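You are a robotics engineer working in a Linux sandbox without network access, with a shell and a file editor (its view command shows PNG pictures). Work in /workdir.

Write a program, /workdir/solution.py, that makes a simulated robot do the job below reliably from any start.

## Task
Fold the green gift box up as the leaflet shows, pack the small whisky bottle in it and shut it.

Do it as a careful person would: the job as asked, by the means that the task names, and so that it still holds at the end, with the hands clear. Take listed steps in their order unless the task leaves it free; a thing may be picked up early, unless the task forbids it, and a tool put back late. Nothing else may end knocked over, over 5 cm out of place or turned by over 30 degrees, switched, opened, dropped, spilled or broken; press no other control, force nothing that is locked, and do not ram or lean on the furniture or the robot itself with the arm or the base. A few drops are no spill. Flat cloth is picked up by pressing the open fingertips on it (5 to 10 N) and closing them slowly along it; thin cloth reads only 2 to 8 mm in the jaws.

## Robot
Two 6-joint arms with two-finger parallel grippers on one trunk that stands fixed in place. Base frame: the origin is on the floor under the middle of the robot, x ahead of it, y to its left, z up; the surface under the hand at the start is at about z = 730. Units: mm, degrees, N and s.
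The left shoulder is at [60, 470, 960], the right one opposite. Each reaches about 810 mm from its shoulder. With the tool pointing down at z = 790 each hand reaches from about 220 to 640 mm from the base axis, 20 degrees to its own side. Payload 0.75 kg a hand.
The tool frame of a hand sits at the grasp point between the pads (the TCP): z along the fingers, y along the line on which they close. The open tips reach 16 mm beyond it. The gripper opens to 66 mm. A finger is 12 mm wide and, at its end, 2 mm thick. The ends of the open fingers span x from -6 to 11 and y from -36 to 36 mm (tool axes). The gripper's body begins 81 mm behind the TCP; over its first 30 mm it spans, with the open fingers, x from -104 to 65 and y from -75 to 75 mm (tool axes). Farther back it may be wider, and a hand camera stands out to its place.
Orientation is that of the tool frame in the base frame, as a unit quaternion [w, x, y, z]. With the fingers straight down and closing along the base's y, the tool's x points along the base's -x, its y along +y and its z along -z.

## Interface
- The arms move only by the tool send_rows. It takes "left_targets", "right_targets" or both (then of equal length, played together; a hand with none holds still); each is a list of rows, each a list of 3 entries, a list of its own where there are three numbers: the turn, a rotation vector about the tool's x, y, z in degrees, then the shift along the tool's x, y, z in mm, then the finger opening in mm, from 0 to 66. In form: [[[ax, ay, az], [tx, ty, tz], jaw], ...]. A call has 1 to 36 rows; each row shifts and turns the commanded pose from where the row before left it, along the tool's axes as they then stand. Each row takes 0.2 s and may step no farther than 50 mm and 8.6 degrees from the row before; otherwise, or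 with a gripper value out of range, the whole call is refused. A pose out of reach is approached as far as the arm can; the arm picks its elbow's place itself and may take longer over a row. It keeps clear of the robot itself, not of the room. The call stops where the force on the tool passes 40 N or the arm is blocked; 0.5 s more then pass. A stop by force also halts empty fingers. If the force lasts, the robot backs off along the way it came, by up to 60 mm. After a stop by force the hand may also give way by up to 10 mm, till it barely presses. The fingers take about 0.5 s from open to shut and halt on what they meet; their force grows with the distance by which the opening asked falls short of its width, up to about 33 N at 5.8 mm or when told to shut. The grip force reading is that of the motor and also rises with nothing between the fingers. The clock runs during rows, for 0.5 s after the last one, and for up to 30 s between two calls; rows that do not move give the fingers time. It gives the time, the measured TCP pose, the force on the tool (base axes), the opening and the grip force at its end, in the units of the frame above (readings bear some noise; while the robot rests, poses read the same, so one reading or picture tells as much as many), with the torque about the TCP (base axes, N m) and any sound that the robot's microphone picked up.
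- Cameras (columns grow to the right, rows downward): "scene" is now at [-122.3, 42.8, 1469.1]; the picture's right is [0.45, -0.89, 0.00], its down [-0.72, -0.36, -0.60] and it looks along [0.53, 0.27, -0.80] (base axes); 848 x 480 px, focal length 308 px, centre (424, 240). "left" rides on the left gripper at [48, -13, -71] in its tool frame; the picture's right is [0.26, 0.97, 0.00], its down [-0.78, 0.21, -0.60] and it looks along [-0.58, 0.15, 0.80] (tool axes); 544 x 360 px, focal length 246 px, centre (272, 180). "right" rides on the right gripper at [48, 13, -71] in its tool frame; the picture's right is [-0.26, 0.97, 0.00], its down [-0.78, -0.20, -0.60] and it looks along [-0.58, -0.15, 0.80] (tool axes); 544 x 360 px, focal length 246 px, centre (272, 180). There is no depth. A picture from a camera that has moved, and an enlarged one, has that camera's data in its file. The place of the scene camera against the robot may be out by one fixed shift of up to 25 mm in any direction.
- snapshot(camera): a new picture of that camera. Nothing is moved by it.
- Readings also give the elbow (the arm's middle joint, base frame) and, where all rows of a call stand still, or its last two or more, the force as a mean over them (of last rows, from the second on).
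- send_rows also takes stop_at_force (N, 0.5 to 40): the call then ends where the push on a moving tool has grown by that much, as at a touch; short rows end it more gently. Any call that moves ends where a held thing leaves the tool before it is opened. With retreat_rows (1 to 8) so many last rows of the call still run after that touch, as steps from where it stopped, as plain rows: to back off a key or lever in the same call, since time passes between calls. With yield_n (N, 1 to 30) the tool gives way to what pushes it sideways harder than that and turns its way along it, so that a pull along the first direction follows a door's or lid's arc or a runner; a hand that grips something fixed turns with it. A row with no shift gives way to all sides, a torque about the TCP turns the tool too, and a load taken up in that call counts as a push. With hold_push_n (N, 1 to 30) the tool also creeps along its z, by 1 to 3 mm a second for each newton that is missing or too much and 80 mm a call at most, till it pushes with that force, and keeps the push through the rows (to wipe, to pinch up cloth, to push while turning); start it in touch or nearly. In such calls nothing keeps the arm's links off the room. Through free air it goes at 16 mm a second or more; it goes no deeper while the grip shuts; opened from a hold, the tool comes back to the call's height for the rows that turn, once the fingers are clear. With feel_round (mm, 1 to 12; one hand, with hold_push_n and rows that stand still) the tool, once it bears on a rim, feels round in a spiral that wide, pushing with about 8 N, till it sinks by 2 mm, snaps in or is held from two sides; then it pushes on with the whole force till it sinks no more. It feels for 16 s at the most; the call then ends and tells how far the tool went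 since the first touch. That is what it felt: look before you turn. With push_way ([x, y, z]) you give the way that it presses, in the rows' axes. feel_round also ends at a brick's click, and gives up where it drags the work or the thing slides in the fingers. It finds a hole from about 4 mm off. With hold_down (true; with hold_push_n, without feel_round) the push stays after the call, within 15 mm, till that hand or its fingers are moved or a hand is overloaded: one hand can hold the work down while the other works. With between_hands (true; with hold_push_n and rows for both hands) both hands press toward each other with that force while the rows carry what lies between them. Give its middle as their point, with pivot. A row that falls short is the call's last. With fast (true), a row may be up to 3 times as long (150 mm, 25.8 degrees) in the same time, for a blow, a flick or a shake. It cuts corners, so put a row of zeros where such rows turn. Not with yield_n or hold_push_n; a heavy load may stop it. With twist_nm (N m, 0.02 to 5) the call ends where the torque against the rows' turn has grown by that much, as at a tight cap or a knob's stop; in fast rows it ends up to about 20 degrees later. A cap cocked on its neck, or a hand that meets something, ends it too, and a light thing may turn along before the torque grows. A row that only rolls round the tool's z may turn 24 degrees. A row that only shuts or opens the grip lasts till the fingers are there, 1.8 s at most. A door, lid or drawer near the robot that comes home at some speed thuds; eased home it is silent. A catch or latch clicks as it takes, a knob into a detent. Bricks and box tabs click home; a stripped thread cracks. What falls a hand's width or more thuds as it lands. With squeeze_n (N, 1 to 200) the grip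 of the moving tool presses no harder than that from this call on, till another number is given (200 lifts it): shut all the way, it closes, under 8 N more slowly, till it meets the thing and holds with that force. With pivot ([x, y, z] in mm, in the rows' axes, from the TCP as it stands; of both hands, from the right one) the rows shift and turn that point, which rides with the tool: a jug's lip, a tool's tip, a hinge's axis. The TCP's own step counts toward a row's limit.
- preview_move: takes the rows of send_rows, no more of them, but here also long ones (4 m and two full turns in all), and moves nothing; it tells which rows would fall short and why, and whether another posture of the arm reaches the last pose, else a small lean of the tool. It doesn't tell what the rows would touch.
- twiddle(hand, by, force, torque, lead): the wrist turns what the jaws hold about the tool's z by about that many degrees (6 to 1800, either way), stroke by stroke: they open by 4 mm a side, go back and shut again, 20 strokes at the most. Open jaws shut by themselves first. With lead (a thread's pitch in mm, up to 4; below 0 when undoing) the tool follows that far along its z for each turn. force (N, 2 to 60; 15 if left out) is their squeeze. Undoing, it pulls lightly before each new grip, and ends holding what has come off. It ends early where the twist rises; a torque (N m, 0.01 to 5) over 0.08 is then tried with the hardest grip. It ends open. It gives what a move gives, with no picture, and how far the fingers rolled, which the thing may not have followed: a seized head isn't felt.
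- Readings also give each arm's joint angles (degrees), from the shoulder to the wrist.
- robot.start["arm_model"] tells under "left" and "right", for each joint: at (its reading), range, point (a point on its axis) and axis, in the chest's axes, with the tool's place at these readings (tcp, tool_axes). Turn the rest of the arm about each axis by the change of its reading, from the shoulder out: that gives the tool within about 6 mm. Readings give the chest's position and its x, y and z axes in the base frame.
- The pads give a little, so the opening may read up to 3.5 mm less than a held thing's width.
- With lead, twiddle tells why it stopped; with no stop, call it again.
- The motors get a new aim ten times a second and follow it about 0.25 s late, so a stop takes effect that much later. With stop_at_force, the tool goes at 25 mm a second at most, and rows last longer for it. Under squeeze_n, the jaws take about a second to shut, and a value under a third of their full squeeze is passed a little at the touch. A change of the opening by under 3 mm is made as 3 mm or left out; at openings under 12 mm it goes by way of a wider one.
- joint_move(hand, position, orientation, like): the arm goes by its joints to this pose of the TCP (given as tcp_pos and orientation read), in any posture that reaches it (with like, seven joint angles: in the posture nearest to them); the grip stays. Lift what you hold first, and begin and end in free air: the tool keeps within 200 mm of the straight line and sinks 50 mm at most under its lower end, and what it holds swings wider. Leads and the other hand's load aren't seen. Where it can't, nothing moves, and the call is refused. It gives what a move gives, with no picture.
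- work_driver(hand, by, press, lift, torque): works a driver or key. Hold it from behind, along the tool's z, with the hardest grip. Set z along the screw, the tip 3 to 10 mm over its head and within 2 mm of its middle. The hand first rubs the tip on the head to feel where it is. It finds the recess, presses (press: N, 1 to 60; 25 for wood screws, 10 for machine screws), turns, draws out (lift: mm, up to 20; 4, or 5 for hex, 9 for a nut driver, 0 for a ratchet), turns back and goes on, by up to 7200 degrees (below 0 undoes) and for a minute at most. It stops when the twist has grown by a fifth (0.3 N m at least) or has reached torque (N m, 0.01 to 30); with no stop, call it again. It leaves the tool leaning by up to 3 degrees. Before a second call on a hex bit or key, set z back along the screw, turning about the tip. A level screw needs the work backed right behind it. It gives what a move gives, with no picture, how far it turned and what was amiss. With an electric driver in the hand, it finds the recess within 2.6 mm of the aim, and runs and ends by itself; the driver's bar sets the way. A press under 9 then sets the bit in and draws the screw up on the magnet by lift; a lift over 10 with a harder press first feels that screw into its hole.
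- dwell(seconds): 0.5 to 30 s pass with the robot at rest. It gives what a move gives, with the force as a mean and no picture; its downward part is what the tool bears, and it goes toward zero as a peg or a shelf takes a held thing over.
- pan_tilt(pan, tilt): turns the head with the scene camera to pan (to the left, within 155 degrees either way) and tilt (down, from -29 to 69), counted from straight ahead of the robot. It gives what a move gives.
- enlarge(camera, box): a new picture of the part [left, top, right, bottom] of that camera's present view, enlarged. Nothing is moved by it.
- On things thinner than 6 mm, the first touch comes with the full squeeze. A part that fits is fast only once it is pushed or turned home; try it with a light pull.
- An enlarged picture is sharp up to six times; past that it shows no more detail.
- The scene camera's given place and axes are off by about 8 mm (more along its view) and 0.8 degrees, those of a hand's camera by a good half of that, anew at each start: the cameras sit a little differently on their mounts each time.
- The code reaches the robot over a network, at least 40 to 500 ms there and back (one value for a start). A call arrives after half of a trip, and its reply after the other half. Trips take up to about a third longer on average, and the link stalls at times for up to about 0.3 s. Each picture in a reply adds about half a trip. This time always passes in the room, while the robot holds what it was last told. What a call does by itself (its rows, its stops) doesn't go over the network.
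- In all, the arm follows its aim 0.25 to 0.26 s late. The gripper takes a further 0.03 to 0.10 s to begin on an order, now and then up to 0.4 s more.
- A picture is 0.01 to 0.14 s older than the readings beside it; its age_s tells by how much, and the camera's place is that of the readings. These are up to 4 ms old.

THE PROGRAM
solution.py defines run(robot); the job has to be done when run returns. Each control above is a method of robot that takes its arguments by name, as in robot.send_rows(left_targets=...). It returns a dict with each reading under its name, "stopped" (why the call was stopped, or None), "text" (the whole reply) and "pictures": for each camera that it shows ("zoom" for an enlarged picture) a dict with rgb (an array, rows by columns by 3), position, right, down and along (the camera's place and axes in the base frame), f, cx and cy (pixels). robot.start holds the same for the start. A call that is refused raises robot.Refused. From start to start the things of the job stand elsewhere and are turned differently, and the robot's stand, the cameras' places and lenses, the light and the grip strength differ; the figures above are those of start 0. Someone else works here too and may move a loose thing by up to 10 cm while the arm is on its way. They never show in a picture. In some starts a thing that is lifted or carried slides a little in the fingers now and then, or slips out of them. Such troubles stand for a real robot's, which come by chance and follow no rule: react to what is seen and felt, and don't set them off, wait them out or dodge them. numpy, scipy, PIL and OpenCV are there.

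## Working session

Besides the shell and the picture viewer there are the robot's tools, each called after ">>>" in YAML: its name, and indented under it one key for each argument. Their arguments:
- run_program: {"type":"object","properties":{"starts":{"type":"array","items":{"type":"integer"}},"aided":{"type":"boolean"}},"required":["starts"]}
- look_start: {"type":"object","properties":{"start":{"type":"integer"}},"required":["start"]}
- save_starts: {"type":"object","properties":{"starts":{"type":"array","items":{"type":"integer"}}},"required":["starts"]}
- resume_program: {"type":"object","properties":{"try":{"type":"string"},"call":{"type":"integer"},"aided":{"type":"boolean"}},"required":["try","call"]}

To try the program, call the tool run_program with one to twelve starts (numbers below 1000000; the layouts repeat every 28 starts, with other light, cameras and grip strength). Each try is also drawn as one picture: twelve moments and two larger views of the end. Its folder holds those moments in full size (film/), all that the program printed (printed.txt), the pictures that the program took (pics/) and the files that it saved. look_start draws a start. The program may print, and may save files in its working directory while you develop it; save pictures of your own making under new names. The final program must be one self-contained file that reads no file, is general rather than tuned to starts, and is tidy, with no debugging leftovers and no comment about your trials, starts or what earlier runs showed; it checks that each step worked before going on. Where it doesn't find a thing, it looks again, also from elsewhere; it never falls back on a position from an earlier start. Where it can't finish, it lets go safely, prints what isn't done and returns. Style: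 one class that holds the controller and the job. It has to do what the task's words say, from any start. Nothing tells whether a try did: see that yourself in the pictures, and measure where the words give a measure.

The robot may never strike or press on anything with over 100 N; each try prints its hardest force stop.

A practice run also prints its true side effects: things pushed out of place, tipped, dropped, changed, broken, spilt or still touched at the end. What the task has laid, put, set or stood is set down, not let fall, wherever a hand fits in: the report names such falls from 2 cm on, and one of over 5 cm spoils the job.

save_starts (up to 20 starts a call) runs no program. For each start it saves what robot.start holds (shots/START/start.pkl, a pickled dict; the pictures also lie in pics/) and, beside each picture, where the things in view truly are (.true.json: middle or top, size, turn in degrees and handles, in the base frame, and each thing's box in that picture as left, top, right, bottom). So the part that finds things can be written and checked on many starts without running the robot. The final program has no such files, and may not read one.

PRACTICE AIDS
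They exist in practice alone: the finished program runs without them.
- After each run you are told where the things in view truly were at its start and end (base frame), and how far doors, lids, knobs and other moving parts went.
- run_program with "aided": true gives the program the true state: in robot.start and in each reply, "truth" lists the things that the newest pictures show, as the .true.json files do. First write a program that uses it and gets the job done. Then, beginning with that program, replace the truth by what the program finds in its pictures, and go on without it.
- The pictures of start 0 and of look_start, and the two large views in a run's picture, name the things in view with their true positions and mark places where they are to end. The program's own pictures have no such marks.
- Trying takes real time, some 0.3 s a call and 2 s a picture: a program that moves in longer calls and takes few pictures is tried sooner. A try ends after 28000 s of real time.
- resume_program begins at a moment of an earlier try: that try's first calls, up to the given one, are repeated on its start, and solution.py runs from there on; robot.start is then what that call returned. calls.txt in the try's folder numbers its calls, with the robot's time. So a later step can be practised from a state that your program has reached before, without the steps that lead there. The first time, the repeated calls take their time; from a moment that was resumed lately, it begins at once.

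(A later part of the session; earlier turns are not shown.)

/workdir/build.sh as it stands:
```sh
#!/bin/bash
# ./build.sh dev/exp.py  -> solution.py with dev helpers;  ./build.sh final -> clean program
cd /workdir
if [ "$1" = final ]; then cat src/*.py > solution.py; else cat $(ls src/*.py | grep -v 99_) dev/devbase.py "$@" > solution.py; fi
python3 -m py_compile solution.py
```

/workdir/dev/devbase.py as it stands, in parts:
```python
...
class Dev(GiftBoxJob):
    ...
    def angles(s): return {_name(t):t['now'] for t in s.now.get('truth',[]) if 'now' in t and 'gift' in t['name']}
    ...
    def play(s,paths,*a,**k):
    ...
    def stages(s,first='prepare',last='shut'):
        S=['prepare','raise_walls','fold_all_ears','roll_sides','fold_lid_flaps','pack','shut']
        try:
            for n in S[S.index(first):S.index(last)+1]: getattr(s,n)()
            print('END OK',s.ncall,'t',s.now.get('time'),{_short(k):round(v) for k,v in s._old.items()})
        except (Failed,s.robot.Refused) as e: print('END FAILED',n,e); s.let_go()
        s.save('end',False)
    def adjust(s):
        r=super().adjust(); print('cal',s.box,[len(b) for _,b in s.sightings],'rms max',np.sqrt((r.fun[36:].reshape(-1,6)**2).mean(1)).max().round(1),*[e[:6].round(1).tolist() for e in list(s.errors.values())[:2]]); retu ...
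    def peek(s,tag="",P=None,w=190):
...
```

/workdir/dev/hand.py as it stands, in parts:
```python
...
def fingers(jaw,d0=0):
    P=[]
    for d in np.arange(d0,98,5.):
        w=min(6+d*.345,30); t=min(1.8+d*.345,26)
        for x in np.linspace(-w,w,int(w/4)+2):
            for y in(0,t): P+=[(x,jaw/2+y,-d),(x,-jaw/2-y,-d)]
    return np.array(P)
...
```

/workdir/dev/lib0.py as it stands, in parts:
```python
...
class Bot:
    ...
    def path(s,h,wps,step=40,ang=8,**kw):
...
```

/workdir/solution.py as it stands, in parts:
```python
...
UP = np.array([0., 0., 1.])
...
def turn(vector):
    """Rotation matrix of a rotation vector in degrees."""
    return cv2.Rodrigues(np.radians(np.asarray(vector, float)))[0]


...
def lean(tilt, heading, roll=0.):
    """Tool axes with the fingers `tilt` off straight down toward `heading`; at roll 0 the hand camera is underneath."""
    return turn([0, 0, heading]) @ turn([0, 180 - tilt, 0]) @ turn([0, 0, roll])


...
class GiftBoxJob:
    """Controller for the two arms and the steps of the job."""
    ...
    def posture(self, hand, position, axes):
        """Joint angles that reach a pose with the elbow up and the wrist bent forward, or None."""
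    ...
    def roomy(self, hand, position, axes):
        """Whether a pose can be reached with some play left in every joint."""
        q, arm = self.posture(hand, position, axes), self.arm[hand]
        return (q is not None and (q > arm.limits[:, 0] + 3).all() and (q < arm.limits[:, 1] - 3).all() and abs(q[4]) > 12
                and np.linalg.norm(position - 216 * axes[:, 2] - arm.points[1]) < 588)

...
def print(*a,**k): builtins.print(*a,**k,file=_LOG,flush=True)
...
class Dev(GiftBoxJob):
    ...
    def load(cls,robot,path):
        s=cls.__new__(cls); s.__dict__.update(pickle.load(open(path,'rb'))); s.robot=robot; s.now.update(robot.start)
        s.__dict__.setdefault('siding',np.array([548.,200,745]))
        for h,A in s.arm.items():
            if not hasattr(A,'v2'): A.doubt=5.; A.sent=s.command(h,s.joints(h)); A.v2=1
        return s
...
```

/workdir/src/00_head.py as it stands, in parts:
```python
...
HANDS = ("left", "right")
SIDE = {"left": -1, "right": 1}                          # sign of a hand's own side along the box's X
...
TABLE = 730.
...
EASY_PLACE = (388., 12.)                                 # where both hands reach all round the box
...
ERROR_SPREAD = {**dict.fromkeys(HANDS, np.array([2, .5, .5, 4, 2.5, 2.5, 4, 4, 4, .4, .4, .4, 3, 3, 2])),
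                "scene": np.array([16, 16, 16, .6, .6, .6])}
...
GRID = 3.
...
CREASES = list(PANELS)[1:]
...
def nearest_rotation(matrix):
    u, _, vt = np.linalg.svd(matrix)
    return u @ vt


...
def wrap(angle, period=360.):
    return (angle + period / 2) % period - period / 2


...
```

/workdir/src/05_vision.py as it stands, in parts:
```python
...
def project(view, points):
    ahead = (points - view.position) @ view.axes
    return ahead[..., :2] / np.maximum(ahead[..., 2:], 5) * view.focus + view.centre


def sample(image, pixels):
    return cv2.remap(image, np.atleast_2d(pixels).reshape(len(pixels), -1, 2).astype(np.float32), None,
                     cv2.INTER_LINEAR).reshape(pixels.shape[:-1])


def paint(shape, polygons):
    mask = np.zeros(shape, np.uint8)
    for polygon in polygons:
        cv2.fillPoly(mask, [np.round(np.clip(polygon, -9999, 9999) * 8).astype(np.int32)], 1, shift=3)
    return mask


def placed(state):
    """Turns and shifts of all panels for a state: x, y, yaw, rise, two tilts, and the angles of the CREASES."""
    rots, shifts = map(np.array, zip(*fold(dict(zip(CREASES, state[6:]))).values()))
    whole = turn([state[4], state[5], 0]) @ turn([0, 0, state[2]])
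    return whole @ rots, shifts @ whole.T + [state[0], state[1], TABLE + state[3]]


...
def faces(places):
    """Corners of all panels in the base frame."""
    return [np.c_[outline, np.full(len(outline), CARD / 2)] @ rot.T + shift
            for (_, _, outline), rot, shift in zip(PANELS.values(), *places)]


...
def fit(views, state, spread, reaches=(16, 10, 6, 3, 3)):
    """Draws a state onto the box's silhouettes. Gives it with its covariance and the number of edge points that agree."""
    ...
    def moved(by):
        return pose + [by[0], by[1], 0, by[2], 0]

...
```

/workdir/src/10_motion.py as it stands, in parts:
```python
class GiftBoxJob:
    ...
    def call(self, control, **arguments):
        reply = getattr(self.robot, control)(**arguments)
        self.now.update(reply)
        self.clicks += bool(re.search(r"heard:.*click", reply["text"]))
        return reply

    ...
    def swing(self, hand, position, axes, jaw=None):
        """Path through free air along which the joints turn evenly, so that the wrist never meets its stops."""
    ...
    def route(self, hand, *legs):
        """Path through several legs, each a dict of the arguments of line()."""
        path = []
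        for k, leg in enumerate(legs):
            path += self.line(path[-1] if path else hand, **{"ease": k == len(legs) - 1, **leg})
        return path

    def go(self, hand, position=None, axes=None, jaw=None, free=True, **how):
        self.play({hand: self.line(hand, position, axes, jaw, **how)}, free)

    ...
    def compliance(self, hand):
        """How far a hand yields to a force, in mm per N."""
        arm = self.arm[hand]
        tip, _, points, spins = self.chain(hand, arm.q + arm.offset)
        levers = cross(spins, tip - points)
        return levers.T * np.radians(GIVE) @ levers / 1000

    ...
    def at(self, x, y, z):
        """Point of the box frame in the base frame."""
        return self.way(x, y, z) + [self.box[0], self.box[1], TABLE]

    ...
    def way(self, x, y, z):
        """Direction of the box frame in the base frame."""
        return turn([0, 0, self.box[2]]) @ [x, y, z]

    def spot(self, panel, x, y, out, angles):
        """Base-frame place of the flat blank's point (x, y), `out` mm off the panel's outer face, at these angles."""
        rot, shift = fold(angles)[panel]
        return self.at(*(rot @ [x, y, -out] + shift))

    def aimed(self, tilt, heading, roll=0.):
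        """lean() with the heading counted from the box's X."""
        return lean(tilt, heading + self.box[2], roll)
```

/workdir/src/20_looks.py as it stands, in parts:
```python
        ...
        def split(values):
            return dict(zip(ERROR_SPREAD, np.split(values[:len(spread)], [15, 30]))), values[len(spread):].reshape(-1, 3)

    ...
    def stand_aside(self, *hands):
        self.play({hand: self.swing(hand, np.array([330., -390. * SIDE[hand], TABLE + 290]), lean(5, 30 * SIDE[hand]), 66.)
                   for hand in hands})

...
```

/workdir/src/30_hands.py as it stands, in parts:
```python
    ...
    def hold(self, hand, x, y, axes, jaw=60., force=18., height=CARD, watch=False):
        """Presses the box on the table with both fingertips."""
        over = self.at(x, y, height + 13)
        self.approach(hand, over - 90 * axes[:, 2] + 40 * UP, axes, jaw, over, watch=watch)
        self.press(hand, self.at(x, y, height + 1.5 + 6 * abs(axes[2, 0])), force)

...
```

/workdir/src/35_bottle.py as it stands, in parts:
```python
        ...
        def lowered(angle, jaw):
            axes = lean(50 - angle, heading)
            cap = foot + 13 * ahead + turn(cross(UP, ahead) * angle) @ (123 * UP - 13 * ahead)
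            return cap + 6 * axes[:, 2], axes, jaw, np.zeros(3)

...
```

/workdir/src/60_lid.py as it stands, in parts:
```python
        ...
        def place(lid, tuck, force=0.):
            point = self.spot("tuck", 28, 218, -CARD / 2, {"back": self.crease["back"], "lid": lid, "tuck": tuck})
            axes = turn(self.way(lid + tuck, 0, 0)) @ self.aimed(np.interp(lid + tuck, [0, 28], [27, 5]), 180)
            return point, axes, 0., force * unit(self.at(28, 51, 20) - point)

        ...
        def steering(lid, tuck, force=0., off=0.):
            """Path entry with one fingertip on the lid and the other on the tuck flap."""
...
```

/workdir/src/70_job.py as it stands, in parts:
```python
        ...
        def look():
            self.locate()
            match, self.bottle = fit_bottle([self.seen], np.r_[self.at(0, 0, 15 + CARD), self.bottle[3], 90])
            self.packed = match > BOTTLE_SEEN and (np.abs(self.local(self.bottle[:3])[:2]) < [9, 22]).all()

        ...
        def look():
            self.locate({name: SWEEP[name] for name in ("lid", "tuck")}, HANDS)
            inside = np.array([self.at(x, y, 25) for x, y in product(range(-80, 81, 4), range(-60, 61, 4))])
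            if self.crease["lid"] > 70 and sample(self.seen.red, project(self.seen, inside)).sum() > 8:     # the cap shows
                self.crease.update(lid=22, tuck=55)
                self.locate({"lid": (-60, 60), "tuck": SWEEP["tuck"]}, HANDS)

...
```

```bash
cd /workdir && cat > dev/e45.py <<'E'
def run(robot):
    j=Dev(robot); j.call('pan_tilt',pan=-5,tilt=55); j.stand_aside(*HANDS); j.overview=j.look('scene'); j.look('scene',np.array([740,-190,850.]),170)
E
./build.sh dev/e45.py
```

```text
(no output)
```

>>> run_program:
  starts: [38]
  aided: true

```text
start 38: the program ran to its end; ended at 5 s after 4 calls; force stops 0; side effects: none; picture: runs/063_start38/film.png
truly, at the start (base frame, mm): green gift box middle [414.0, -186.0, 731.0], turned -112.0 degrees; small whisky bottle middle [459.0, 105.0, 796.0], turned 29.0 degrees; green gift box inside top [417.0, -188.0, 732.0], turned -112.0 degrees; green gift box right back ear middle [441.0, -306.0, 731.0], turned to 0.0 degrees (shut 90.0, open 0.0); green gift box right lid wing middle [515.0, -322.0, 731.0], turned to 0.0 degrees (shut 90.0, open 0.0); green gift box right inner wall middle [357.0, -323.0, 731.0], turned to 0.0 degrees (shut 90.0, open 0.0); green gift box right wall top middle [366.0, -302.0, 731.0], turned to 0.0 degrees (shut 90.0, open 0.0); green gift box right outer wall middle [375.0, -281.0, 731.0], turned to -0.0 degrees (shut 90.0, open 0.0); green gift box left front ear middle [386.0, -67.0, 731.0], turned to -0.0 degrees (shut 90.0, open 0.0); green gift box back wall middle [480.0, -214.0, 731.0], turned to -0.0 degrees (shut 90.0, open 0.0); green gift box left inner wall middle [470.0, -49.0, 731.0], turned to 0.0 degrees (shut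 90.0, open 0.0); green gift box left wall top middle [461.0, -70.0, 731.0], turned to 0.0 degrees (shut 90.0, open 0.0); green gift box lid middle [546.0, -241.0, 731.0], turned to -0.0 degrees (shut 90.0, open 0.0); folded red t-shirt middle [452.0, -564.0, 759.0], turned -89.0 degrees; green gift box right front ear middle [310.0, -252.0, 731.0], turned to -0.0 degrees (shut 90.0, open 0.0); green gift box left outer wall middle [452.0, -92.0, 731.0], turned to -0.0 degrees (shut 90.0, open 0.0)
truly, at the end (base frame, mm): green gift box middle [414.0, -186.0, 731.0], turned -112.0 degrees; small whisky bottle middle [459.0, 105.0, 796.0], turned 29.0 degrees; green gift box inside top [417.0, -188.0, 732.0], turned -112.0 degrees; brass finial middle [313.0, 400.0, 743.0], turned 90.0 degrees; brass finial middle [313.0, 330.0, 743.0], turned 90.0 degrees; green gift box right inner wall middle [357.0, -323.0, 731.0], turned to 0.0 degrees (shut 90.0, open 0.0); green gift box right wall top middle [366.0, -302.0, 731.0], turned to 0.0 degrees (shut 90.0, open 0.0); end post middle [496.0, 385.0, 753.0], turned 90.0 degrees; green gift box right outer wall middle [375.0, -281.0, 731.0], turned to -0.0 degrees (shut 90.0, open 0.0); green gift box right front ear middle [310.0, -252.0, 731.0], turned to -0.0 degrees (shut 90.0, open 0.0); brass peg middle [335.0, 562.0, 746.0], turned 90.0 degrees; green gift box right back ear middle [441.0, -306.0, 731.0], turned to 0.0 degrees (shut 90.0, open 0.0); end post middle [496.0, 305.0, 753.0], turned 90.0 degrees; folded red t-shirt middle [452.0, -564.0, 759.0], turned -89.0 degrees; green gift box right lid wing middle [515.0, -322.0, 731.0], turned to 0.0 degrees (shut 90.0, open 0.0); folded red t-shirt middle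 [469.0, -559.0, 739.0], turned -91.0 degrees
truly, parts that move: green gift box right back ear turns from 90 (shut) to 0 (open) degrees: 0 at the start, 0 to 0 on the way, 0 at the end; green gift box right lid wing turns from 90 (shut) to 0 (open) degrees: 0 at the start, 0 to 0 on the way, 0 at the end; green gift box right inner wall turns from 90 (shut) to 0 (open) degrees: 0 at the start, 0 to 0 on the way, 0 at the end; green gift box right wall top turns from 90 (shut) to 0 (open) degrees: 0 at the start, 0 to 0 on the way, 0 at the end; green gift box right outer wall turns from 90 (shut) to 0 (open) degrees: -0 at the start, -0 to -0 on the way, -0 at the end; green gift box left front ear turns from 90 (shut) to 0 (open) degrees: -0 at the start, -0 to -0 on the way, -0 at the end; green gift box back wall turns from 90 (shut) to 0 (open) degrees: -0 at the start, -0 to -0 on the way, -0 at the end; green gift box left inner wall turns from 90 (shut) to 0 (open) degrees: 0 at the start, 0 to 0 on the way, 0 at the end
```

```bash
cd /workdir && ./build.sh final && ls runs/063_start38/pics && cp runs/063_start38/pics/*zoom.png /tmp/m.png
```

```text
000_left.json
000_left.png
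000_right.json
000_right.png
000_scene.json
000_scene.png
003_scene.json
003_scene.png
004_zoom.json
004_zoom.png
```

View /tmp/m.png

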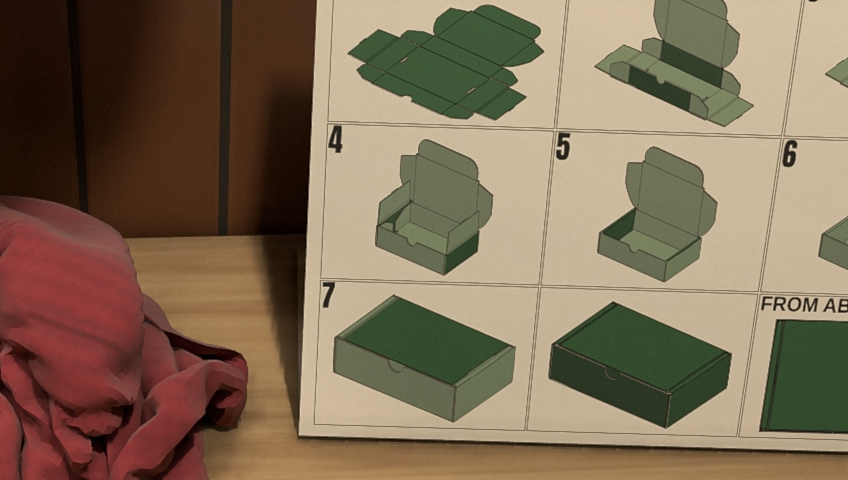

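```bash
cd /workdir && grep -h "stopped\|thud\|slid\|not in the hand\|has been moved\|moved under" runs/05[6-9]_*/log.txt runs/06[0-2]_*/log.txt | sed -E 's/[0-9]+/N/g' | cut -c1-130 | sort | uniq -c | sort -rn | head -20; grep -c "" solution.py; awk 'length>120' solution.py | wc -l; awk 'length>125' solution.py | wc -l; for s in 12 20 36 44; do grep -A8 "== packing" runs/062_start$s/log.txt | cut -c1-150; done
```

```text
      8 #N slide_box  r at [ N.N -N.N  N.N] miss [N.N N.N N.N] E [-N.N  N.N -N.N] w N.N
      7 #N slide_box  r at [ N.N -N.N  N.N] miss [ N.N  N.N -N.N] E [-N.N  N.N -N.N] w N.N
      6 #N slide_box  r at [ N.N -N.N  N.N] miss [ N.N -N.N -N.N] E [-N.N  N.N -N.N] w N.N
      5 #N slide_box  r at [ N.N -N.N  N.N] miss [ N.N -N.N -N.N] E [-N.N  N.N  N.N] w N.N
      4   !! stopped N stopped in row N (right hand): the held thing left the tool; the commanded pose is now the measured one
      3 #N slide_box  r at [ N.N -N.N  N.N] miss [-N.N  N.N  N.N] E [ N.N -N.N -N.N] w N.N
      3 #N slide_box  r at [ N.N -N.N  N.N] miss [ N.N  N.N -N.N] E [-N.N  N.N  N.N] w N.N
      3 #N slide_box  r at [ N.N -N.N  N.N] miss [ N.N  N.N -N.N] E [ N.N -N.N  N.N] w N.N
      3 #N slide_box  l at [-N.N -N.N  N.N] miss [N.N N.N N.N] E [ N.N  N.N -N.N] w N.N
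      2 packing the bottle: the bottle is not in the hand
      2 packing the bottle: the bottle has been moved
      2 laying the bottle by: the bottle is not in the hand
      2 #N slide_box rbe=N r at [ N.N -N.N  N.N] miss [N.N N.N -N.N] E [-N.N   N.N  -N.N] w N.N
      2 #N slide_box front=N rbe=N r at [ N.N -N.N  N.N] miss [N.N N.N N.N] E [-N.N -N.N -N.N] w N.N
      2 #N slide_box  r at [ N.N -N.N  N.N] miss [-N.N -N.N -N.N] E [ N.N -N.N  N.N] w N.N
      2 #N slide_box  r at [ N.N -N.N  N.N] miss [-N.N -N.N  N.N] E [-N.N  N.N -N.N] w N.N
      2 #N slide_box  r at [ N.N -N.N  N.N] miss [-N.N  N.N  N.N] E [-N.N  N.N -N.N] w N.N
      2 #N slide_box  r at [ N.N -N.N  N.N] miss [-N.N  N.N  N.N] E [ N.N -N.N  N.N] w N.N
      2 #N slide_box  r at [ N.N -N.N  N.N] miss [-N.N  N.N  N.N] E [ N.  -N.N  N.N] w N.N
      2 #N slide_box  r at [ N.N -N.N  N.N] miss [ N.N -N.N -N.N] E [-N.N  N.N  N. ] w N.N
1395
63
19
#403 == packing the bottle 0
#405 find_bottle find_bottle  l at [-222.5  161.1  194.1] miss [ 0.3 -0.3 -0.9] E [-0.1 -0.   0.6] w 66.0
#407 bottle [548.8 174.8 745.  269.6  90. ] true (554.0, 174.0, 744.0, 0.0, 90) 
#410 still scene [64. 77.] 0.526 [-0.6 -0.2  0.  -0.2  0. ]
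#410 still left [74. 47.] 0.393 [0.3 0.9 0.  0.3 0. ]
#412 go move_bottle  l at [-191.9  161.9    5.2] miss [-0.4  0.1  0.2] E [ 0.1  0.1 -0.2] w 66.0
#413 set_jaw grasp  l at [-191.9  162.4    5.2] miss [-0.3  0.6  0.2] E [-0.  -0.2 -0. ] w 56.8
#414 move_bottle pack_bottle  l at [-16.3  -2.5  58.3] miss [-2.3 -0.5 -2.7] E [0.6 0.2 1.5] w 56.8
#415 box [384.2  -0.4 -90.9] err [-4.1  2.  -0.3] |  
#406 == packing the bottle 0
#408 find_bottle find_bottle  l at [-285.1  167.9  195.3] miss [-0.4  0.6  0.3] E [ 0.  -0.3 -0.2] w 66.1
#410 bottle [550.7 257.2 745.  269.4  90. ] true (556.0, 255.0, 744.0, -1.0, 90) 
#413 still scene [64. 76.] 0.529 [-0.6 -0.1  0.   0.2  0. ]
#413 still left [82. 45.] 0.406 [ 0.4 -0.4  0.   0.6  0. ]
#415 go move_bottle  l at [-253.5  167.6    5.3] miss [-0.  -0.8  0.3] E [ 0.2  0.6 -0.7] w 66.1
#416 set_jaw grasp  l at [-253.2  167.9    5.1] miss [ 0.2 -0.4  0.1] E [ 0.   0.3 -0.2] w 56.7
#417 move_bottle pack_bottle  l at [-15.5  -2.6  59.8] miss [-1.5 -0.6 -1.2] E [0.6 0.3 0.5] w 56.7
#418 box [382.5  17.3 -89.9] err [-0.2  2.5  1.1] |  
#414 == packing the bottle 0
#416 find_bottle find_bottle  l at [-285.9  158.5  194.7] miss [ 0.2 -0.6 -0.3] E [0.  0.3 0.2] w 66.0
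#418 bottle [547.9 256.5 745.  269.6  90. ] true (556.0, 254.0, 744.0, 180.0, 90) 
#421 still scene [30. 64.] 0.37 [-3.7 -2.9  0.   2.8  0. ]
#421 still left [43. 45.] 0.276 [-0.6 -1.7  0.   1.8  0. ]
#423 go move_bottle  l at [-258.5  159.9    4.4] miss [ 0.  -0.6 -0.6] E [-0.   0.1  0.3] w 66.0
#424 set_jaw grasp  l at [-258.5  159.4    4.2] miss [-0.  -1.  -0.8] E [0.  0.3 0.5] w 56.7
#425 move_bottle pack_bottle  l at [-15.7  -2.2  59.4] miss [-1.7 -0.2 -1.6] E [0.5 0.2 0.8] w 56.7
#426 box [388.   10.4 -89.6] err [-5.3  0.5  0.7] |  
#444 == packing the bottle 0
#446 find_bottle find_bottle  l at [-227.4  158.3  195.4] miss [ 0.9 -0.7  0.4] E [-0.   0.3 -0.3] w 65.6
#448 bottle [547.9 178.3 745.  269.9  90. ] true (546.0, 179.0, 744.0, 0.0, 90) 
#451 still scene [65. 81.] 0.554 [-1.2 -0.1  0.   0.8  0. ]
#451 still left [86. 45.] 0.383 [0.  0.1 0.  0.  0. ]
#453 go move_bottle  l at [-197.7  159.6    5.2] miss [-0.2  0.3  0.2] E [ 0.  -0.  -0.1] w 65.6
#454 set_jaw grasp  l at [-197.7  159.5    5.1] miss [-0.2  0.2  0.1] E [ 0.  -0.  -0.1] w 57.0
#455 move_bottle pack_bottle  l at [-14.7  -3.   56.9] miss [-0.7 -1.  -4.1] E [-0.5 -0.3  2.9] w 57.0
#456 box [389.6  -5.8 -89. ] err [3.6 0.7 0.2] |  
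```

```bash
cd /workdir && for f in $(grep -l "the bottle is not in the hand\|bottle has been moved" runs/06[0-2]_*/log.txt); do echo $f; grep -E "^#[0-9]+ bottle|the bottle is not|has been moved" $f | cut -c1-120 | grep -B1 -A1 "the bottle"; done; echo; grep -h "bottle \[" runs/06[0-2]_*/log.txt | grep calls | cut -c1-130
cat > /tmp/reach.py <<'E'
import pickle,numpy as np,os,sys,builtins
os.chdir('/tmp/dry'); G={'__name__':'sol'}; exec(open('/workdir/solution.py').read(),G); globals().update({k:v for k,v in G.items() if k[0]!='_'})
class M: pass
m=M(); m.start=pickle.load(open('/workdir/shots/3/start.pkl','rb'))
j=GiftBoxJob(m)
for y in range(50,420,45):
    out=[]
    for x in range(530,661,20):
        b=np.array([x,y,745.,-90,90]); middle=b[:3]-14*lean(90,b[3])[:,2]
        r='--'
        for tilt in range(0,41,5):
            ax=turn([0,min(34-tilt,0),0])@lean(tilt,-90)
            if j.roomy('left',middle+80*UP,ax): r=f'{tilt:2d}'; break
        else:
            if j.posture('left',middle+10*ax[:,2]+90*UP,ax) is not None and j.posture('left',middle+10*ax[:,2],ax) is not None: r='ok'
        out.append(r)
    builtins.print(f'{y:4d}',*out)
E
python3 /tmp/reach.py
```

```text
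runs/060_start28/log.txt
#426 bottle [546.  229.7 745.  270.1  90. ] true (544.0, 232.0, 744.0, 180.0, 90) 
packing the bottle: the bottle is not in the hand
#438 bottle [469.7 221.5 745.  259.7  90. ] true (467.0, 224.0, 744.0, 170.0, 90) 
runs/060_start35/log.txt
#431 bottle [555.9 151.6 745.  277.9  90. ] true (564.0, 151.0, 744.0, 7.0, 90) 
packing the bottle: the bottle is not in the hand
#448 bottle [554.   90.8 745.  250.3  90. ] true (561.0, 90.0, 744.0, -20.0, 90) (7 calls)
runs/060_start55/log.txt
#50 bottle [368.7 137.5 745.  246.2  90. ] true (368.0, 141.0, 744.0, 156.0, 90) 
laying the bottle by: the bottle is not in the hand
#61 bottle [425.1 127.7 745.  239.1  90. ] true (425.0, 131.0, 744.0, 149.0, 90) 
runs/061_start30/log.txt
#405 bottle [548.2 175.7 745.  269.6  90. ] true (549.0, 177.0, 744.0, 179.0, 90) 
packing the bottle: the bottle has been moved
#417 bottle [485.3 189.1 745.  276.9  90. ] true (485.0, 190.0, 744.0, -173.0, 90) 
runs/061_start34/log.txt
#450 bottle [548.  230.  745.  269.6  90. ] true (542.0, 232.0, 744.0, -180.0, 90) 
packing the bottle: the bottle has been moved
#464 bottle [490.2 242.8 745.  271.7  90. ] true (484.0, 245.0, 744.0, -178.0, 90) 
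runs/062_start20/log.txt
#46 bottle [370.7 180.2 745.  245.   90. ] true (374.0, 179.0, 744.0, -26.0, 90) 
laying the bottle by: the bottle has been moved
#57 bottle [412.1 238.8 745.  245.1  90. ] true (416.0, 238.0, 744.0, -25.0, 90) 

#36 bottle [423.6 191.6 796.  -13.4   0. ] true (421.0, 194.0, 796.0, 76.0, 0) (7 calls)
#36 bottle [408.  302.5 796.  167.4   0. ] true (400.0, 302.0, 796.0, 77.0, 0) (7 calls)
#448 bottle [554.   90.8 745.  250.3  90. ] true (561.0, 90.0, 744.0, -20.0, 90) (7 calls)
#456 bottle [554.   91.1 745.  250.2  90. ] true (561.0, 90.0, 744.0, -20.0, 90) (7 calls)
#464 bottle [554.2  91.1 745.  250.4  90. ] true (561.0, 90.0, 744.0, -20.0, 90) (7 calls)
#36 bottle [460.9 113.2 796.   25.9   0. ] true (463.0, 115.0, 796.0, -65.0, 0) (7 calls)
#36 bottle [412.3 266.7 796.   64.2   0. ] true (411.0, 267.0, 796.0, 150.0, 0) (7 calls)
#36 bottle [454.8 104.6 796.  162.2   0. ] true (455.0, 108.0, 796.0, 71.0, 0) (7 calls)
#36 bottle [450.7 123.  796.   51.3   0. ] true (451.0, 124.0, 796.0, 140.0, 0) (7 calls)
#36 bottle [403.1 121.4 796.  -15.1   0. ] true (407.0, 124.0, 796.0, -108.0, 0) (7 calls)
#36 bottle [429.4 130.9 796.    7.1   0. ] true (423.0, 132.0, 796.0, 97.0, 0) (7 calls)
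#35 bottle [395.3 292.3 796.   49.1   0. ] true (399.0, 293.0, 796.0, 137.0, 0) (7 calls)
#36 bottle [353.8 215.8 796.   -6.7   0. ] true (357.0, 220.0, 796.0, -96.0, 0) (7 calls)
#36 bottle [435.1 198.9 796.  148.6   0. ] true (433.0, 203.0, 796.0, -125.0, 0) (7 calls)
  50 20 25 35 40 -- -- --
  95  5 15 25 35 40 -- --
 140  0  5 10 20 35 40 --
 185  0  0  0 10 25 35 --
 230  0  0  0  0 10 30 40
 275  0  0  0  0  0 20 40
 320  0  0  0  0  0  5 40
 365  0  0  0  0  0  0 40
 410  0  0  0  0  0  0 40
```

```bash
cd /workdir && python3 -c "import black" 2>&1; python3 -c "import pyflakes" 2>&1; awk 'length>120 {print FILENAME":"FNR":"length}' src/*.py | sed 's/src\///; s/_[a-z]*\.py//' | paste -sd' '; cat dev/sub.py
```

```text
Traceback (most recent call last):
  File "<string>", line 1, in <module>
    import black
ModuleNotFoundError: No module named 'black'
Traceback (most recent call last):
  File "<string>", line 1, in <module>
    import pyflakes
ModuleNotFoundError: No module named 'pyflakes'
00:25:122 00:36:122 00:39:121 05:6:121 05:19:137 05:23:124 05:112:122 05:139:121 05:156:128 05:160:122 05:170:121 05:201:124 05:224:121 05:229:121 05:230:130 05:232:147 10:71:122 10:102:122 10:170:122 10:177:129 20:25:131 20:31:132 20:39:121 20:52:122 20:96:129 20:108:122 20:125:123 20:129:126 30:24:130 30:30:123 30:40:123 30:76:124 30:108:129 30:116:124 30:137:123 35:44:128 35:65:123 35:76:122 40:7:124 40:20:125 40:29:131 40:77:130 50:5:121 50:20:124 50:38:124 50:40:122 50:47:124 50:59:121 50:67:124 50:71:124 60:25:121 60:38:128 60:48:123 60:49:125 60:70:124 60:73:130 60:77:125 60:83:125 70:19:124 70:46:135 70:48:131 70:87:123 70:97:130
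def sub(p,*pairs):
    p='/workdir/src/'+[f for f in __import__('os').listdir('/workdir/src') if f.startswith(p)][0] if p[0].isdigit() else p
    s=open(p).read()
    for a,b in zip(pairs[::2],pairs[1::2]):
        assert s.count(a)==1,(p,a,s.count(a)); s=s.replace(a,b)
    open(p,'w').write(s)
```

```bash
cd /workdir && cat > /tmp/wrap.py <<'E'
import sys,glob,re; sys.path.insert(0,'dev'); from sub import sub
def brk(f,*marks):
    """break the line before each mark; align with the innermost open bracket"""
    p=glob.glob(f'src/{f}*')[0]; s=open(p).read()
    for m in marks:
        assert s.count(m)==1,(f,m,s.count(m)); i=s.index(m)
        start=s.rfind('\n',0,i)+1; st=[]; k=max(s.rfind('\n    def ',0,i),s.rfind('\ndef ',0,i))
        for j in range(k,i):
            if s[j] in '([{': st.append(j)
            elif s[j] in ')]}': st.pop()
        j=st[-1]; col=j-(s.rfind('\n',0,j)+1)+1
        if s[j+1]=='\n': col=len(s[start:])-len(s[start:].lstrip(' '))
        s=s[:i].rstrip(' ')+'\n'+' '*col+s[i:]
    open(p,'w').write(s)
sub('00',"# degrees that a joint trails; the shoulder's lift per m of lever","# degrees that a joint trails (the second: per m of lever)",
'''(167, 45), (124, 48), (124, 75),
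                    (100, 90),''','''(167, 45), (124, 48),
                    (124, 75), (100, 90),''') if False else None
E
awk 'length>120 {print FILENAME":"FNR":"$0}' src/00* src/05* | cut -c5-
```

```text
00_head.py:25:FRICTION = np.array([.3, 1.4, .41, .12, .09, .3])        # degrees that a joint trails; the shoulder's lift per m of lever
00_head.py:36:GROUND = np.stack(np.meshgrid(np.arange(150, 820, GRID), np.arange(-510, 511, GRID), [TABLE], indexing="ij"), -1)[:, :, 0]
00_head.py:39:OUTLINE = np.array([(0, -81), (11, -92), (100, -90), (124, -75), (124, -48), (167, -45), (167, 45), (124, 48), (124, 75),
05_vision.py:6:    """A picture's camera, and its colours taken against the table top's, which cancels the light and the colour cast."""
05_vision.py:19:        position=np.array(picture["position"], float), axes=nearest_rotation(np.c_[picture["right"], picture["down"], picture["along"]]),
05_vision.py:23:        seams=cv2.GaussianBlur(cv2.morphologyEx(np.clip(greener, 0, .5), cv2.MORPH_BLACKHAT, np.ones((9, 9))), (0, 0), 1.5))
05_vision.py:112:    """Draws a state onto the box's silhouettes. Gives it with its covariance and the number of edge points that agree."""
05_vision.py:139:        shadows = [view.position + (face - view.position) * (TABLE - view.position[2]) / (face[:, 2:] - view.position[2])
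05_vision.py:156:    return view.vote[::2, ::2][cover > 0].sum() * (2 * pixel) ** 2 + 60 * sample(view.seams, project(view, points[shown])).sum()
05_vision.py:160:    """Tries crease after crease through its range of angles, lid and tuck flap also together, and keeps the likeliest."""
05_vision.py:170:    """Whisky and cap in the base frame for a pose: the middle, a heading, and a tilt that is 0 standing and 90 lying."""
05_vision.py:201:                    options={"initial_simplex": np.r_[np.zeros((1, 3)), np.diag([5, 5, 10])], "xatol": .2, "fatol": 1e-3}).x
05_vision.py:224:    """Place for the box at which the blank, the hands beside it and the bottle laid by are clear of all other things."""
05_vision.py:229:    room = np.array([(-108, -140), (-40, -342), (100, -342), (240, -80), (240, 90), (205, 342), (-40, 342), (-108, 140)])
05_vision.py:230:    cost = cv2.filter2D(blocked, -1, np.float32(paint((231, 231), [room[:, ::-1] / GRID + 115])), borderType=cv2.BORDER_REPLICATE)
05_vision.py:232:    cost = np.where((x > 356) & (x < 406) & (y > -106) & (y < 85), cost + .02 * (x - EASY_PLACE[0]) ** 2 + .005 * (y - EASY_PLACE[1]) ** 2, np.inf)
```

```bash
cd /workdir && head -15 /tmp/wrap.py > /tmp/w2.py && cat >> /tmp/w2.py <<'E'
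sub('00',"# degrees that a joint trails; the shoulder's lift per m of lever","# degrees that a joint trails (the second: per m of lever)",
'''(124, 48), (124, 75),
                    (100, 90),''','''(124, 48),
                    (124, 75), (100, 90),''',
'''GRID = 3.
GROUND = np.stack(np.meshgrid(np.arange(150, 820, GRID), np.arange(-510, 511, GRID), [TABLE], indexing="ij"), -1)[:, :, 0]
''','''GRID = 3.                                                # spacing of the GROUND points, which cover the table top
GROUND = np.array([[(x, y, TABLE) for y in np.arange(-510, 511, GRID)] for x in np.arange(150, 820, GRID)])
''',
'''HULL = np.array([(0, 0, 0), (-104, 0, -112), (65, 0, -85)] + [(x, y, -97) for x in (-32, 32) for y in (-75, 75)])
''','',
'''
# How far the readings''','''
# Outermost points of a hand, from its fingertips.
HULL = np.array([(0, 0, 0), (-104, 0, -112), (65, 0, -85)] + [(x, y, -97) for x in (-32, 32) for y in (-75, 75)])

# How far the readings''',
'''SWEEP = {''','''
# Angles through which each kind of crease is looked for.
SWEEP = {''')
sub('05',"and its colours taken against the table top's, which cancels the light and the colour cast","and its colours taken against the table top's, which cancels light and colour cast",
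'''    return SimpleNamespace(
        position=np.array(picture["position"], float), axes=nearest_rotation(np.c_[picture["right"], picture["down"], picture["along"]]),
''','''    seams = cv2.morphologyEx(np.clip(greener, 0, .5), cv2.MORPH_BLACKHAT, np.ones((9, 9)))
    return SimpleNamespace(
        position=np.array(picture["position"], float),
        axes=nearest_rotation(np.c_[picture["right"], picture["down"], picture["along"]]),
''','cv2.GaussianBlur(cv2.morphologyEx(np.clip(greener, 0, .5), cv2.MORPH_BLACKHAT, np.ones((9, 9))), (0, 0), 1.5)','cv2.GaussianBlur(seams, (0, 0), 1.5)',
"Gives it with its covariance and the number of edge points that agree","Gives it, its covariance and the number of edge points that agree",
'''        shadows = [view.position + (face - view.position) * (TABLE - view.position[2]) / (face[:, 2:] - view.position[2])
                   for face in faces(placed(trial))]
''','''        shadows = [eye + (face - eye) * (TABLE - eye[2]) / (face[:, 2:] - eye[2]) for face in faces(placed(trial))]
''','    ground = sample(view.vote, project(view, GROUND))\n','    ground, eye = sample(view.vote, project(view, GROUND)), view.position\n',
'''    return view.vote[::2, ::2][cover > 0].sum() * (2 * pixel) ** 2 + 60 *''','''    area = view.vote[::2, ::2][cover > 0].sum() * (2 * pixel) ** 2
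    return area + 60 *''',
"Tries crease after crease through its range of angles, lid and tuck flap also together,","Tries crease after crease through its range, lid and tuck flap also together,",
"the middle, a heading, and a tilt that is 0 standing and 90 lying.","the middle, a heading and a tilt (0 standing, 90 lying).",
'''    best = minimize(''','''    simplex = np.r_[np.zeros((1, 3)), np.diag([5, 5, 10])]
    best = minimize(''','"initial_simplex": np.r_[np.zeros((1, 3)), np.diag([5, 5, 10])]','"initial_simplex": simplex',
"are clear of all other things","are clear of other things",
'''    cost = cv2.filter2D(blocked, -1, np.float32(paint((231, 231), [room[:, ::-1] / GRID + 115])), borderType=cv2.BORDER_REPLICATE)
    x, y = GROUND[..., 0], GROUND[..., 1]
    cost = np.where((x > 356) & (x < 406) & (y > -106) & (y < 85), cost + .02 * (x - EASY_PLACE[0]) ** 2 + .005 * (y - EASY_PLACE[1]) ** 2, np.inf)
    return GROUND.reshape(-1, 3)[cost.argmin(), :2]
''','''    needed = np.float32(paint((231, 231), [room[:, ::-1] / GRID + 115]))
    overlap = cv2.filter2D(blocked, -1, needed, borderType=cv2.BORDER_REPLICATE)
    x, y = GROUND[..., 0], GROUND[..., 1]
    cost = overlap + .02 * (x - EASY_PLACE[0]) ** 2 + .005 * (y - EASY_PLACE[1]) ** 2
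    in_reach = (x > 356) & (x < 406) & (y > -106) & (y < 85)
    return GROUND[in_reach][cost[in_reach].argmin(), :2]
''')
brk('05','(240, 90), (205')
E
python3 /tmp/w2.py && awk 'length>120 {print FILENAME":"FNR":"$0}' src/*.py | cut -c5-6,8- | sed -E 's/^([0-9]+)[a-z]+\.py/\1/; s/: +/: /' | cut -c1-60
```

```text
  File "/tmp/w2.py", line 15
    sub('00',"# degrees that a joint trails; the shoulder's lift per m of lever","# degrees that a joint trails (the second: per m of lever)",
       ^
SyntaxError: '(' was never closed
```

```bash
cd /workdir && sed -i '15d' /tmp/w2.py && python3 /tmp/w2.py && head -14 /tmp/wrap.py > /tmp/w3.py && cat >> /tmp/w3.py <<'E'
sub('10','"""Pose to command for the joint angles q: it leads each joint by its friction, its sag and the push asked for."""','"""Pose to command for the joint angles q: it leads each joint by its friction, its sag and the push."""',
'''        """Path through free air along which''','''        """Path through free air along which''',
'''    def spot(self, panel, x, y, out, angles):
        """Base-frame place of the flat blank's point (x, y), `out` mm off the panel's outer face, at these angles."""''',
'''    def spot(self, panel, x, y, out, angles):
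        """Base-frame place of the flat blank's point (x, y), `out` mm off the panel's outer face, at these angles."""''',
'''                for hand, arm in self.arm.items():              # a stop leaves both arms commanded to stay where they are''',
'''                for hand, arm in self.arm.items():              # a stop has both arms stay where they are''',
'''                return self.play({hand: path[rest:] or path[-1:] for hand, path in {**holds, **paths}.items()}, False, **options)
''','''                paths = {hand: path[rest:] or path[-1:] for hand, path in {**holds, **paths}.items()}
                return self.play(paths, False, **options)
''')
sub('20','''        state, covariance, agreeing = fit([view], state, np.r_[30, 30, 10, 30, 6, 6, np.zeros(len(CREASES))], (20, 14, 9, 5, 3, 3))
''','''        spread = np.r_[30, 30, 10, 30, 6, 6, np.zeros(len(CREASES))]
        state, covariance, agreeing = fit([view], state, spread, (20, 14, 9, 5, 3, 3))
''',' agreeing=agreeing,','',
'''        result = least_squares(misfit, least_squares(misfit, begin, max_nfev=5).x, loss="cauchy", f_scale=3., max_nfev=12)
        self.errors, poses = split(result.x)
''','''        rough = least_squares(misfit, begin, max_nfev=5).x
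        self.errors, poses = split(least_squares(misfit, rough, loss="cauchy", f_scale=3., max_nfev=12).x)
''','''        return result
''','',
"Finds where the box stands, and the angles of the creases that `ranges` names; gives how far it has moved.","Finds the box and the angles of the creases that `ranges` names; gives how far it has moved.",
'''                return 0. if before is None else np.linalg.norm((self.box - before)[:2]) + 2 * abs(wrap(self.box[2] - before[2]))
''','''                change = np.zeros(3) if before is None else self.box - before
                return np.linalg.norm(change[:2]) + 2 * abs(wrap(change[2]))
''',"with the left hand's camera and the scene camera together","with the left hand's camera and the scene camera",
'''        self.play({hand: self.swing(hand, np.array([330., -390. * SIDE[hand], TABLE + 290]), lean(5, 30 * SIDE[hand]), 66.)
                   for hand in hands})
''','''        self.play({hand: self.swing(hand, np.array([330., -390. * side, TABLE + 290]), lean(5, 30 * side), 66.)
                   for hand, side in SIDE.items() if hand in hands})
''',"Has every camera look at the flat blank, the hands from several sides, and works out the errors of the readings.","Has every camera look at the flat blank, the hands from several sides, to find the readings' errors.",
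'''            return dict(zip(ERROR_SPREAD, np.split(values[:len(spread)], [15, 30]))), values[len(spread):].reshape(-1, 3)
''','''            *errors, poses = np.split(values, np.cumsum([*map(len, ERROR_SPREAD.values())]))
            return dict(zip(ERROR_SPREAD, errors)), poses.reshape(-1, 3)
''')
sub('30',"Takes a hand off the work by these steps along the box's axes, to where its camera sees the box between the fingers.","Takes a hand off the work by these steps along the box's axes, and on to where its camera sees the box.",
'''        self.play({hand: self.route(hand, *[dict(position=step, speed=20. if k else 8.) for k, step in enumerate(steps)])},
                  free=False)
''','''        legs = [dict(position=step, speed=20. if k else 8.) for k, step in enumerate(steps)]
        self.play({hand: self.route(hand, *legs)}, free=False)
''','''            self.go(hand, push=self.arm[hand].push + np.clip(.7 * short / (way @ self.compliance(hand) @ way), -3, 3) * way)
''','''            more = np.clip(.7 * short / (way @ self.compliance(hand) @ way), -3, 3)
            self.go(hand, push=self.arm[hand].push + more * way)
''','''        self.box = np.r_[(middle + shift + turn([0, 0, spin]) @ (self.at(0, 0, 0) - middle))[:2], self.box[2] + spin]''','''        self.box = np.r_[(middle + shift + turn([0, 0, spin]) @ (self.at(0, 0, 0) - middle))[:2], self.box[2] + spin]''',
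"One stroke toward the work place: the blank is slid to where both hands reach it, and turned about its middle.","One stroke toward the work place: the blank is first slid to where both hands reach it, then turned.",
"))      # not past a raised side flap","))  # not past a raised side flap")
brk('30','for point, way in zip(points')
sub('35','''        self.play({hand: [lowered(angle, 0.) for angle in np.r_[0:88:4, 88, 90, 90]]}, free=False, carrying=True)''','''        self.play({hand: [lowered(angle, 0.) for angle in np.r_[0:88:4, 88, 90, 90]]}, free=False, carrying=True)''',
"Takes the lying bottle across its width and carries it, low, to `goal`. The hand leans if it cannot reach upright.","Takes the lying bottle across its width, leaning if need be, and carries it low to `goal`.",
"else 0)      # clear of the lid","else 0)   # clear of the lid",
'''            self.bottle[:3] += self.way(np.clip((pose - self.bottle)[:3] @ self.way(1, 0, 0), -20, 20), 0, 0)
''','''            slid = (pose - self.bottle)[:3] @ self.way(1, 0, 0)
            self.bottle[:3] += self.way(np.clip(slid, -20, 20), 0, 0)
''')
brk('35','dict(position=end - UP, speed=3.)')
sub('40',"Friction lifts the edge a little and the crease keeps it so; the leaning pad, rubbed along it, then wedges under.","Friction lifts the edge a little and the crease keeps it so; the pad, rubbed along it, then wedges under.",
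'''        rub = [place(part, part, 3, 1.5, min(4 + 26 * part, 15), 32 * (1 - part), rub=1.5) for part in np.linspace(0, 1, 17)]''',
'''        rub = [place(f, f, 3, 1.5, min(4 + 26 * f, 15), 32 * (1 - f), rub=1.5) for f in np.linspace(0, 1, 17)]''',
'''            axes, lap = self.aimed(tilt, 90, -90), np.interp(''','''            axes = self.aimed(tilt, 90, -90)
            lap = np.interp(''')
brk('40','(104, 107, 104, 89, 87)')
sub('50',"Sweeps a flap round its crease with one finger and pinches it toward the panel it hangs on till `gap` is left.","Sweeps a flap round its crease with one finger and pinches it toward its panel till `gap` is left.",
'''        self.play({hand: self.route(hand, *[place(out, ahead + f * (gap - .8 - ahead), (ahead + 9) * (1 - f) + f * gap)
                                            for f in (.25, .5, .75, 1, 1, 1)])}, free=False)
        self.play({hand: self.route(hand, dict(place(out, ahead), speed=4.), dict(place(22, ahead), speed=8.))}, free=False)
''','''        pinching = [place(out, ahead + f * (gap - .8 - ahead), (ahead + 9) * (1 - f) + f * gap)
                    for f in (.25, .5, .75, 1, 1, 1)]
        easing = [dict(place(out, ahead), speed=4.), dict(place(22, ahead), speed=8.)]
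        self.play({hand: self.route(hand, *pinching)}, free=False)
        self.play({hand: self.route(hand, *easing)}, free=False)
''',"Raises a side flap with one finger and rolls it in over the ears, while the other finger backs the outer wall.","Raises a side flap with one finger and rolls it in over the ears, while the other backs the outer wall.",
"as it comes upright, the hand leans away from the lid.","coming upright, the hand leans off the lid.",
'''            return place(*[80.8, .8] + 87.8 * flap - np.interp(angle, [17, 60], [24, 16]) * back + back[::-1] * [3, -3], 48)
''','''            edge = [80.8, .8] + 87.8 * flap
            return place(*edge - np.interp(angle, [17, 60], [24, 16]) * back + back[::-1] * [3, -3], 48)
''','''np.arange(begin, 91, 6)] + [place(75''','''np.arange(begin, 91, 6)]
            path += [place(75''',
'''        for squeeze in 10, 14, 18, 14:                              # pinch''','''        for squeeze in 10, 14, 18, 14:                          # pinch''',
'''        else:                                                       # the flap''','''        else:                                                   # the flap''',
'''(51, 28, 6, 33, -3), (52, 23, 3, 32, -3),
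            (54, 19, 0, 31, -2), (56, 17, 0, 29, -1), (58, 16, 0, 27, -1), (59, 16, 0, 26, -1))]})''','''(51, 28, 6, 33, -3),
            (52, 23, 3, 32, -3), (54, 19, 0, 31, -2), (56, 17, 0, 29, -1), (58, 16, 0, 27, -1), (59, 16, 0, 26, -1))]})''')
sub('60',"Takes the tuck flap by its edge, bends it forward to `peak` and the lid back, so that the bottle can go in.","Takes the tuck flap by its edge, bends it forward to `peak` and the lid back, out of the bottle's way.",
'''        self.play({hand: [place(*entry) for a, b in zip(stages, stages[1:]) for entry in np.linspace(a, b, 7)[1:]]}, free=False)
''','''        entries = [entry for a, b in zip(stages, stages[1:]) for entry in np.linspace(a, b, 7)[1:]]
        self.play({hand: [place(*entry) for entry in entries]}, free=False)
''',"Path entry with the rear finger behind the lid's top; it rubs downward, which keeps the box from sliding.","Path entry with the rear finger behind the lid's top; it rubs downward, so that the box stays put.",
'''            axes, below = self.aimed(np.interp(lid, [-15, 45], [28, 12]), 180), np.interp(''','''            axes = self.aimed(np.interp(lid, [-15, 45], [28, 12]), 180)
            below = np.interp(''',
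'''        self.play({hand: [steering(lid, np.interp(lid, [68, 78], [112, 104]), 1.5) for lid in range(63, 79, 2)]}, free=False)
''','''        path = [steering(lid, np.interp(lid, [68, 78], [112, 104]), 1.5) for lid in range(63, 79, 2)]
        self.play({hand: path}, free=False)
''','''        self.hold("left", -10, 63, lean(34, max(self.box[2] - 21, -113), 180), jaw=0., force=10., height=0.)    # a backstop
''','''        backstop = lean(34, max(self.box[2] - 21, -113), 180)
        self.hold("left", -10, 63, backstop, jaw=0., force=10., height=0.)
''','''            across = turn([tilt * (1 - f), 0, 0])                   # the front''','''            across = turn([tilt * (1 - f), 0, 0])           # the front''',
'''        self.crease["lid"] = 22                                     # where''','''        self.crease["lid"] = 22                             # where''')
brk('60','np.linspace((59, rest, 0, 0), (62')
sub('70',"Repeats a step until the creases in `wanted` rest within their ranges; those in `also` are measured with them.","Repeats a step until the creases in `wanted` rest within their ranges; those in `also` are measured too.",
'''            if self.crease["lid"] > 70 and sample(self.seen.red, project(self.seen, inside)).sum() > 8:     # the cap shows
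''','''            cap_shows = sample(self.seen.red, project(self.seen, inside)).sum() > 8
            if cap_shows and self.crease["lid"] > 70:           # then the lid cannot be that far down
''','''        except (Failed, self.robot.Refused) as trouble:
            print(f"Stopped''','''        except Exception as trouble:
            print(f"Stopped''')
brk('70','["left front ear", "right front ear"], tries=7','["lid", "front", "left back ear"','"pack the bottle": self.pack')
E
python3 /tmp/w3.py && awk 'length>120 {print FILENAME":"FNR":"$0}' src/*.py; sed -i "s/r=super().adjust(); print('cal',s.box,\[len(b) for _,b in s.sightings\],'rms max',np.sqrt((r.fun\[36:\].reshape(-1,6)\*\*2).mean(1)).max().round(1),/r=super().adjust(); print('cal',s.box,[len(b) for _,b in s.sightings],/" dev/devbase.py; grep -n "agreeing" src/20_looks.py dev/devbase.py | cut -c1-100
```

```text
src/10_motion.py:71:        return (q is not None and (q > arm.limits[:, 0] + 3).all() and (q < arm.limits[:, 1] - 3).all() and abs(q[4]) > 12
src/30_hands.py:40:        """Frees both hands from whatever they touch and takes them away: back along their fingers, or else straight up."""
src/20_looks.py:26:        state, covariance, agreeing = fit([view], state, spread, (20, 14, 9, 5, 3
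src/20_looks.py:27:        if agreeing < 90:
src/20_looks.py:92:            state, covariance, agreeing = fits[-1] if scores[-1] > scores[0] + 40
src/20_looks.py:95:            if agreeing > 90 and np.diag(covariance)[:3].max() < 1.5 and moved < 
```

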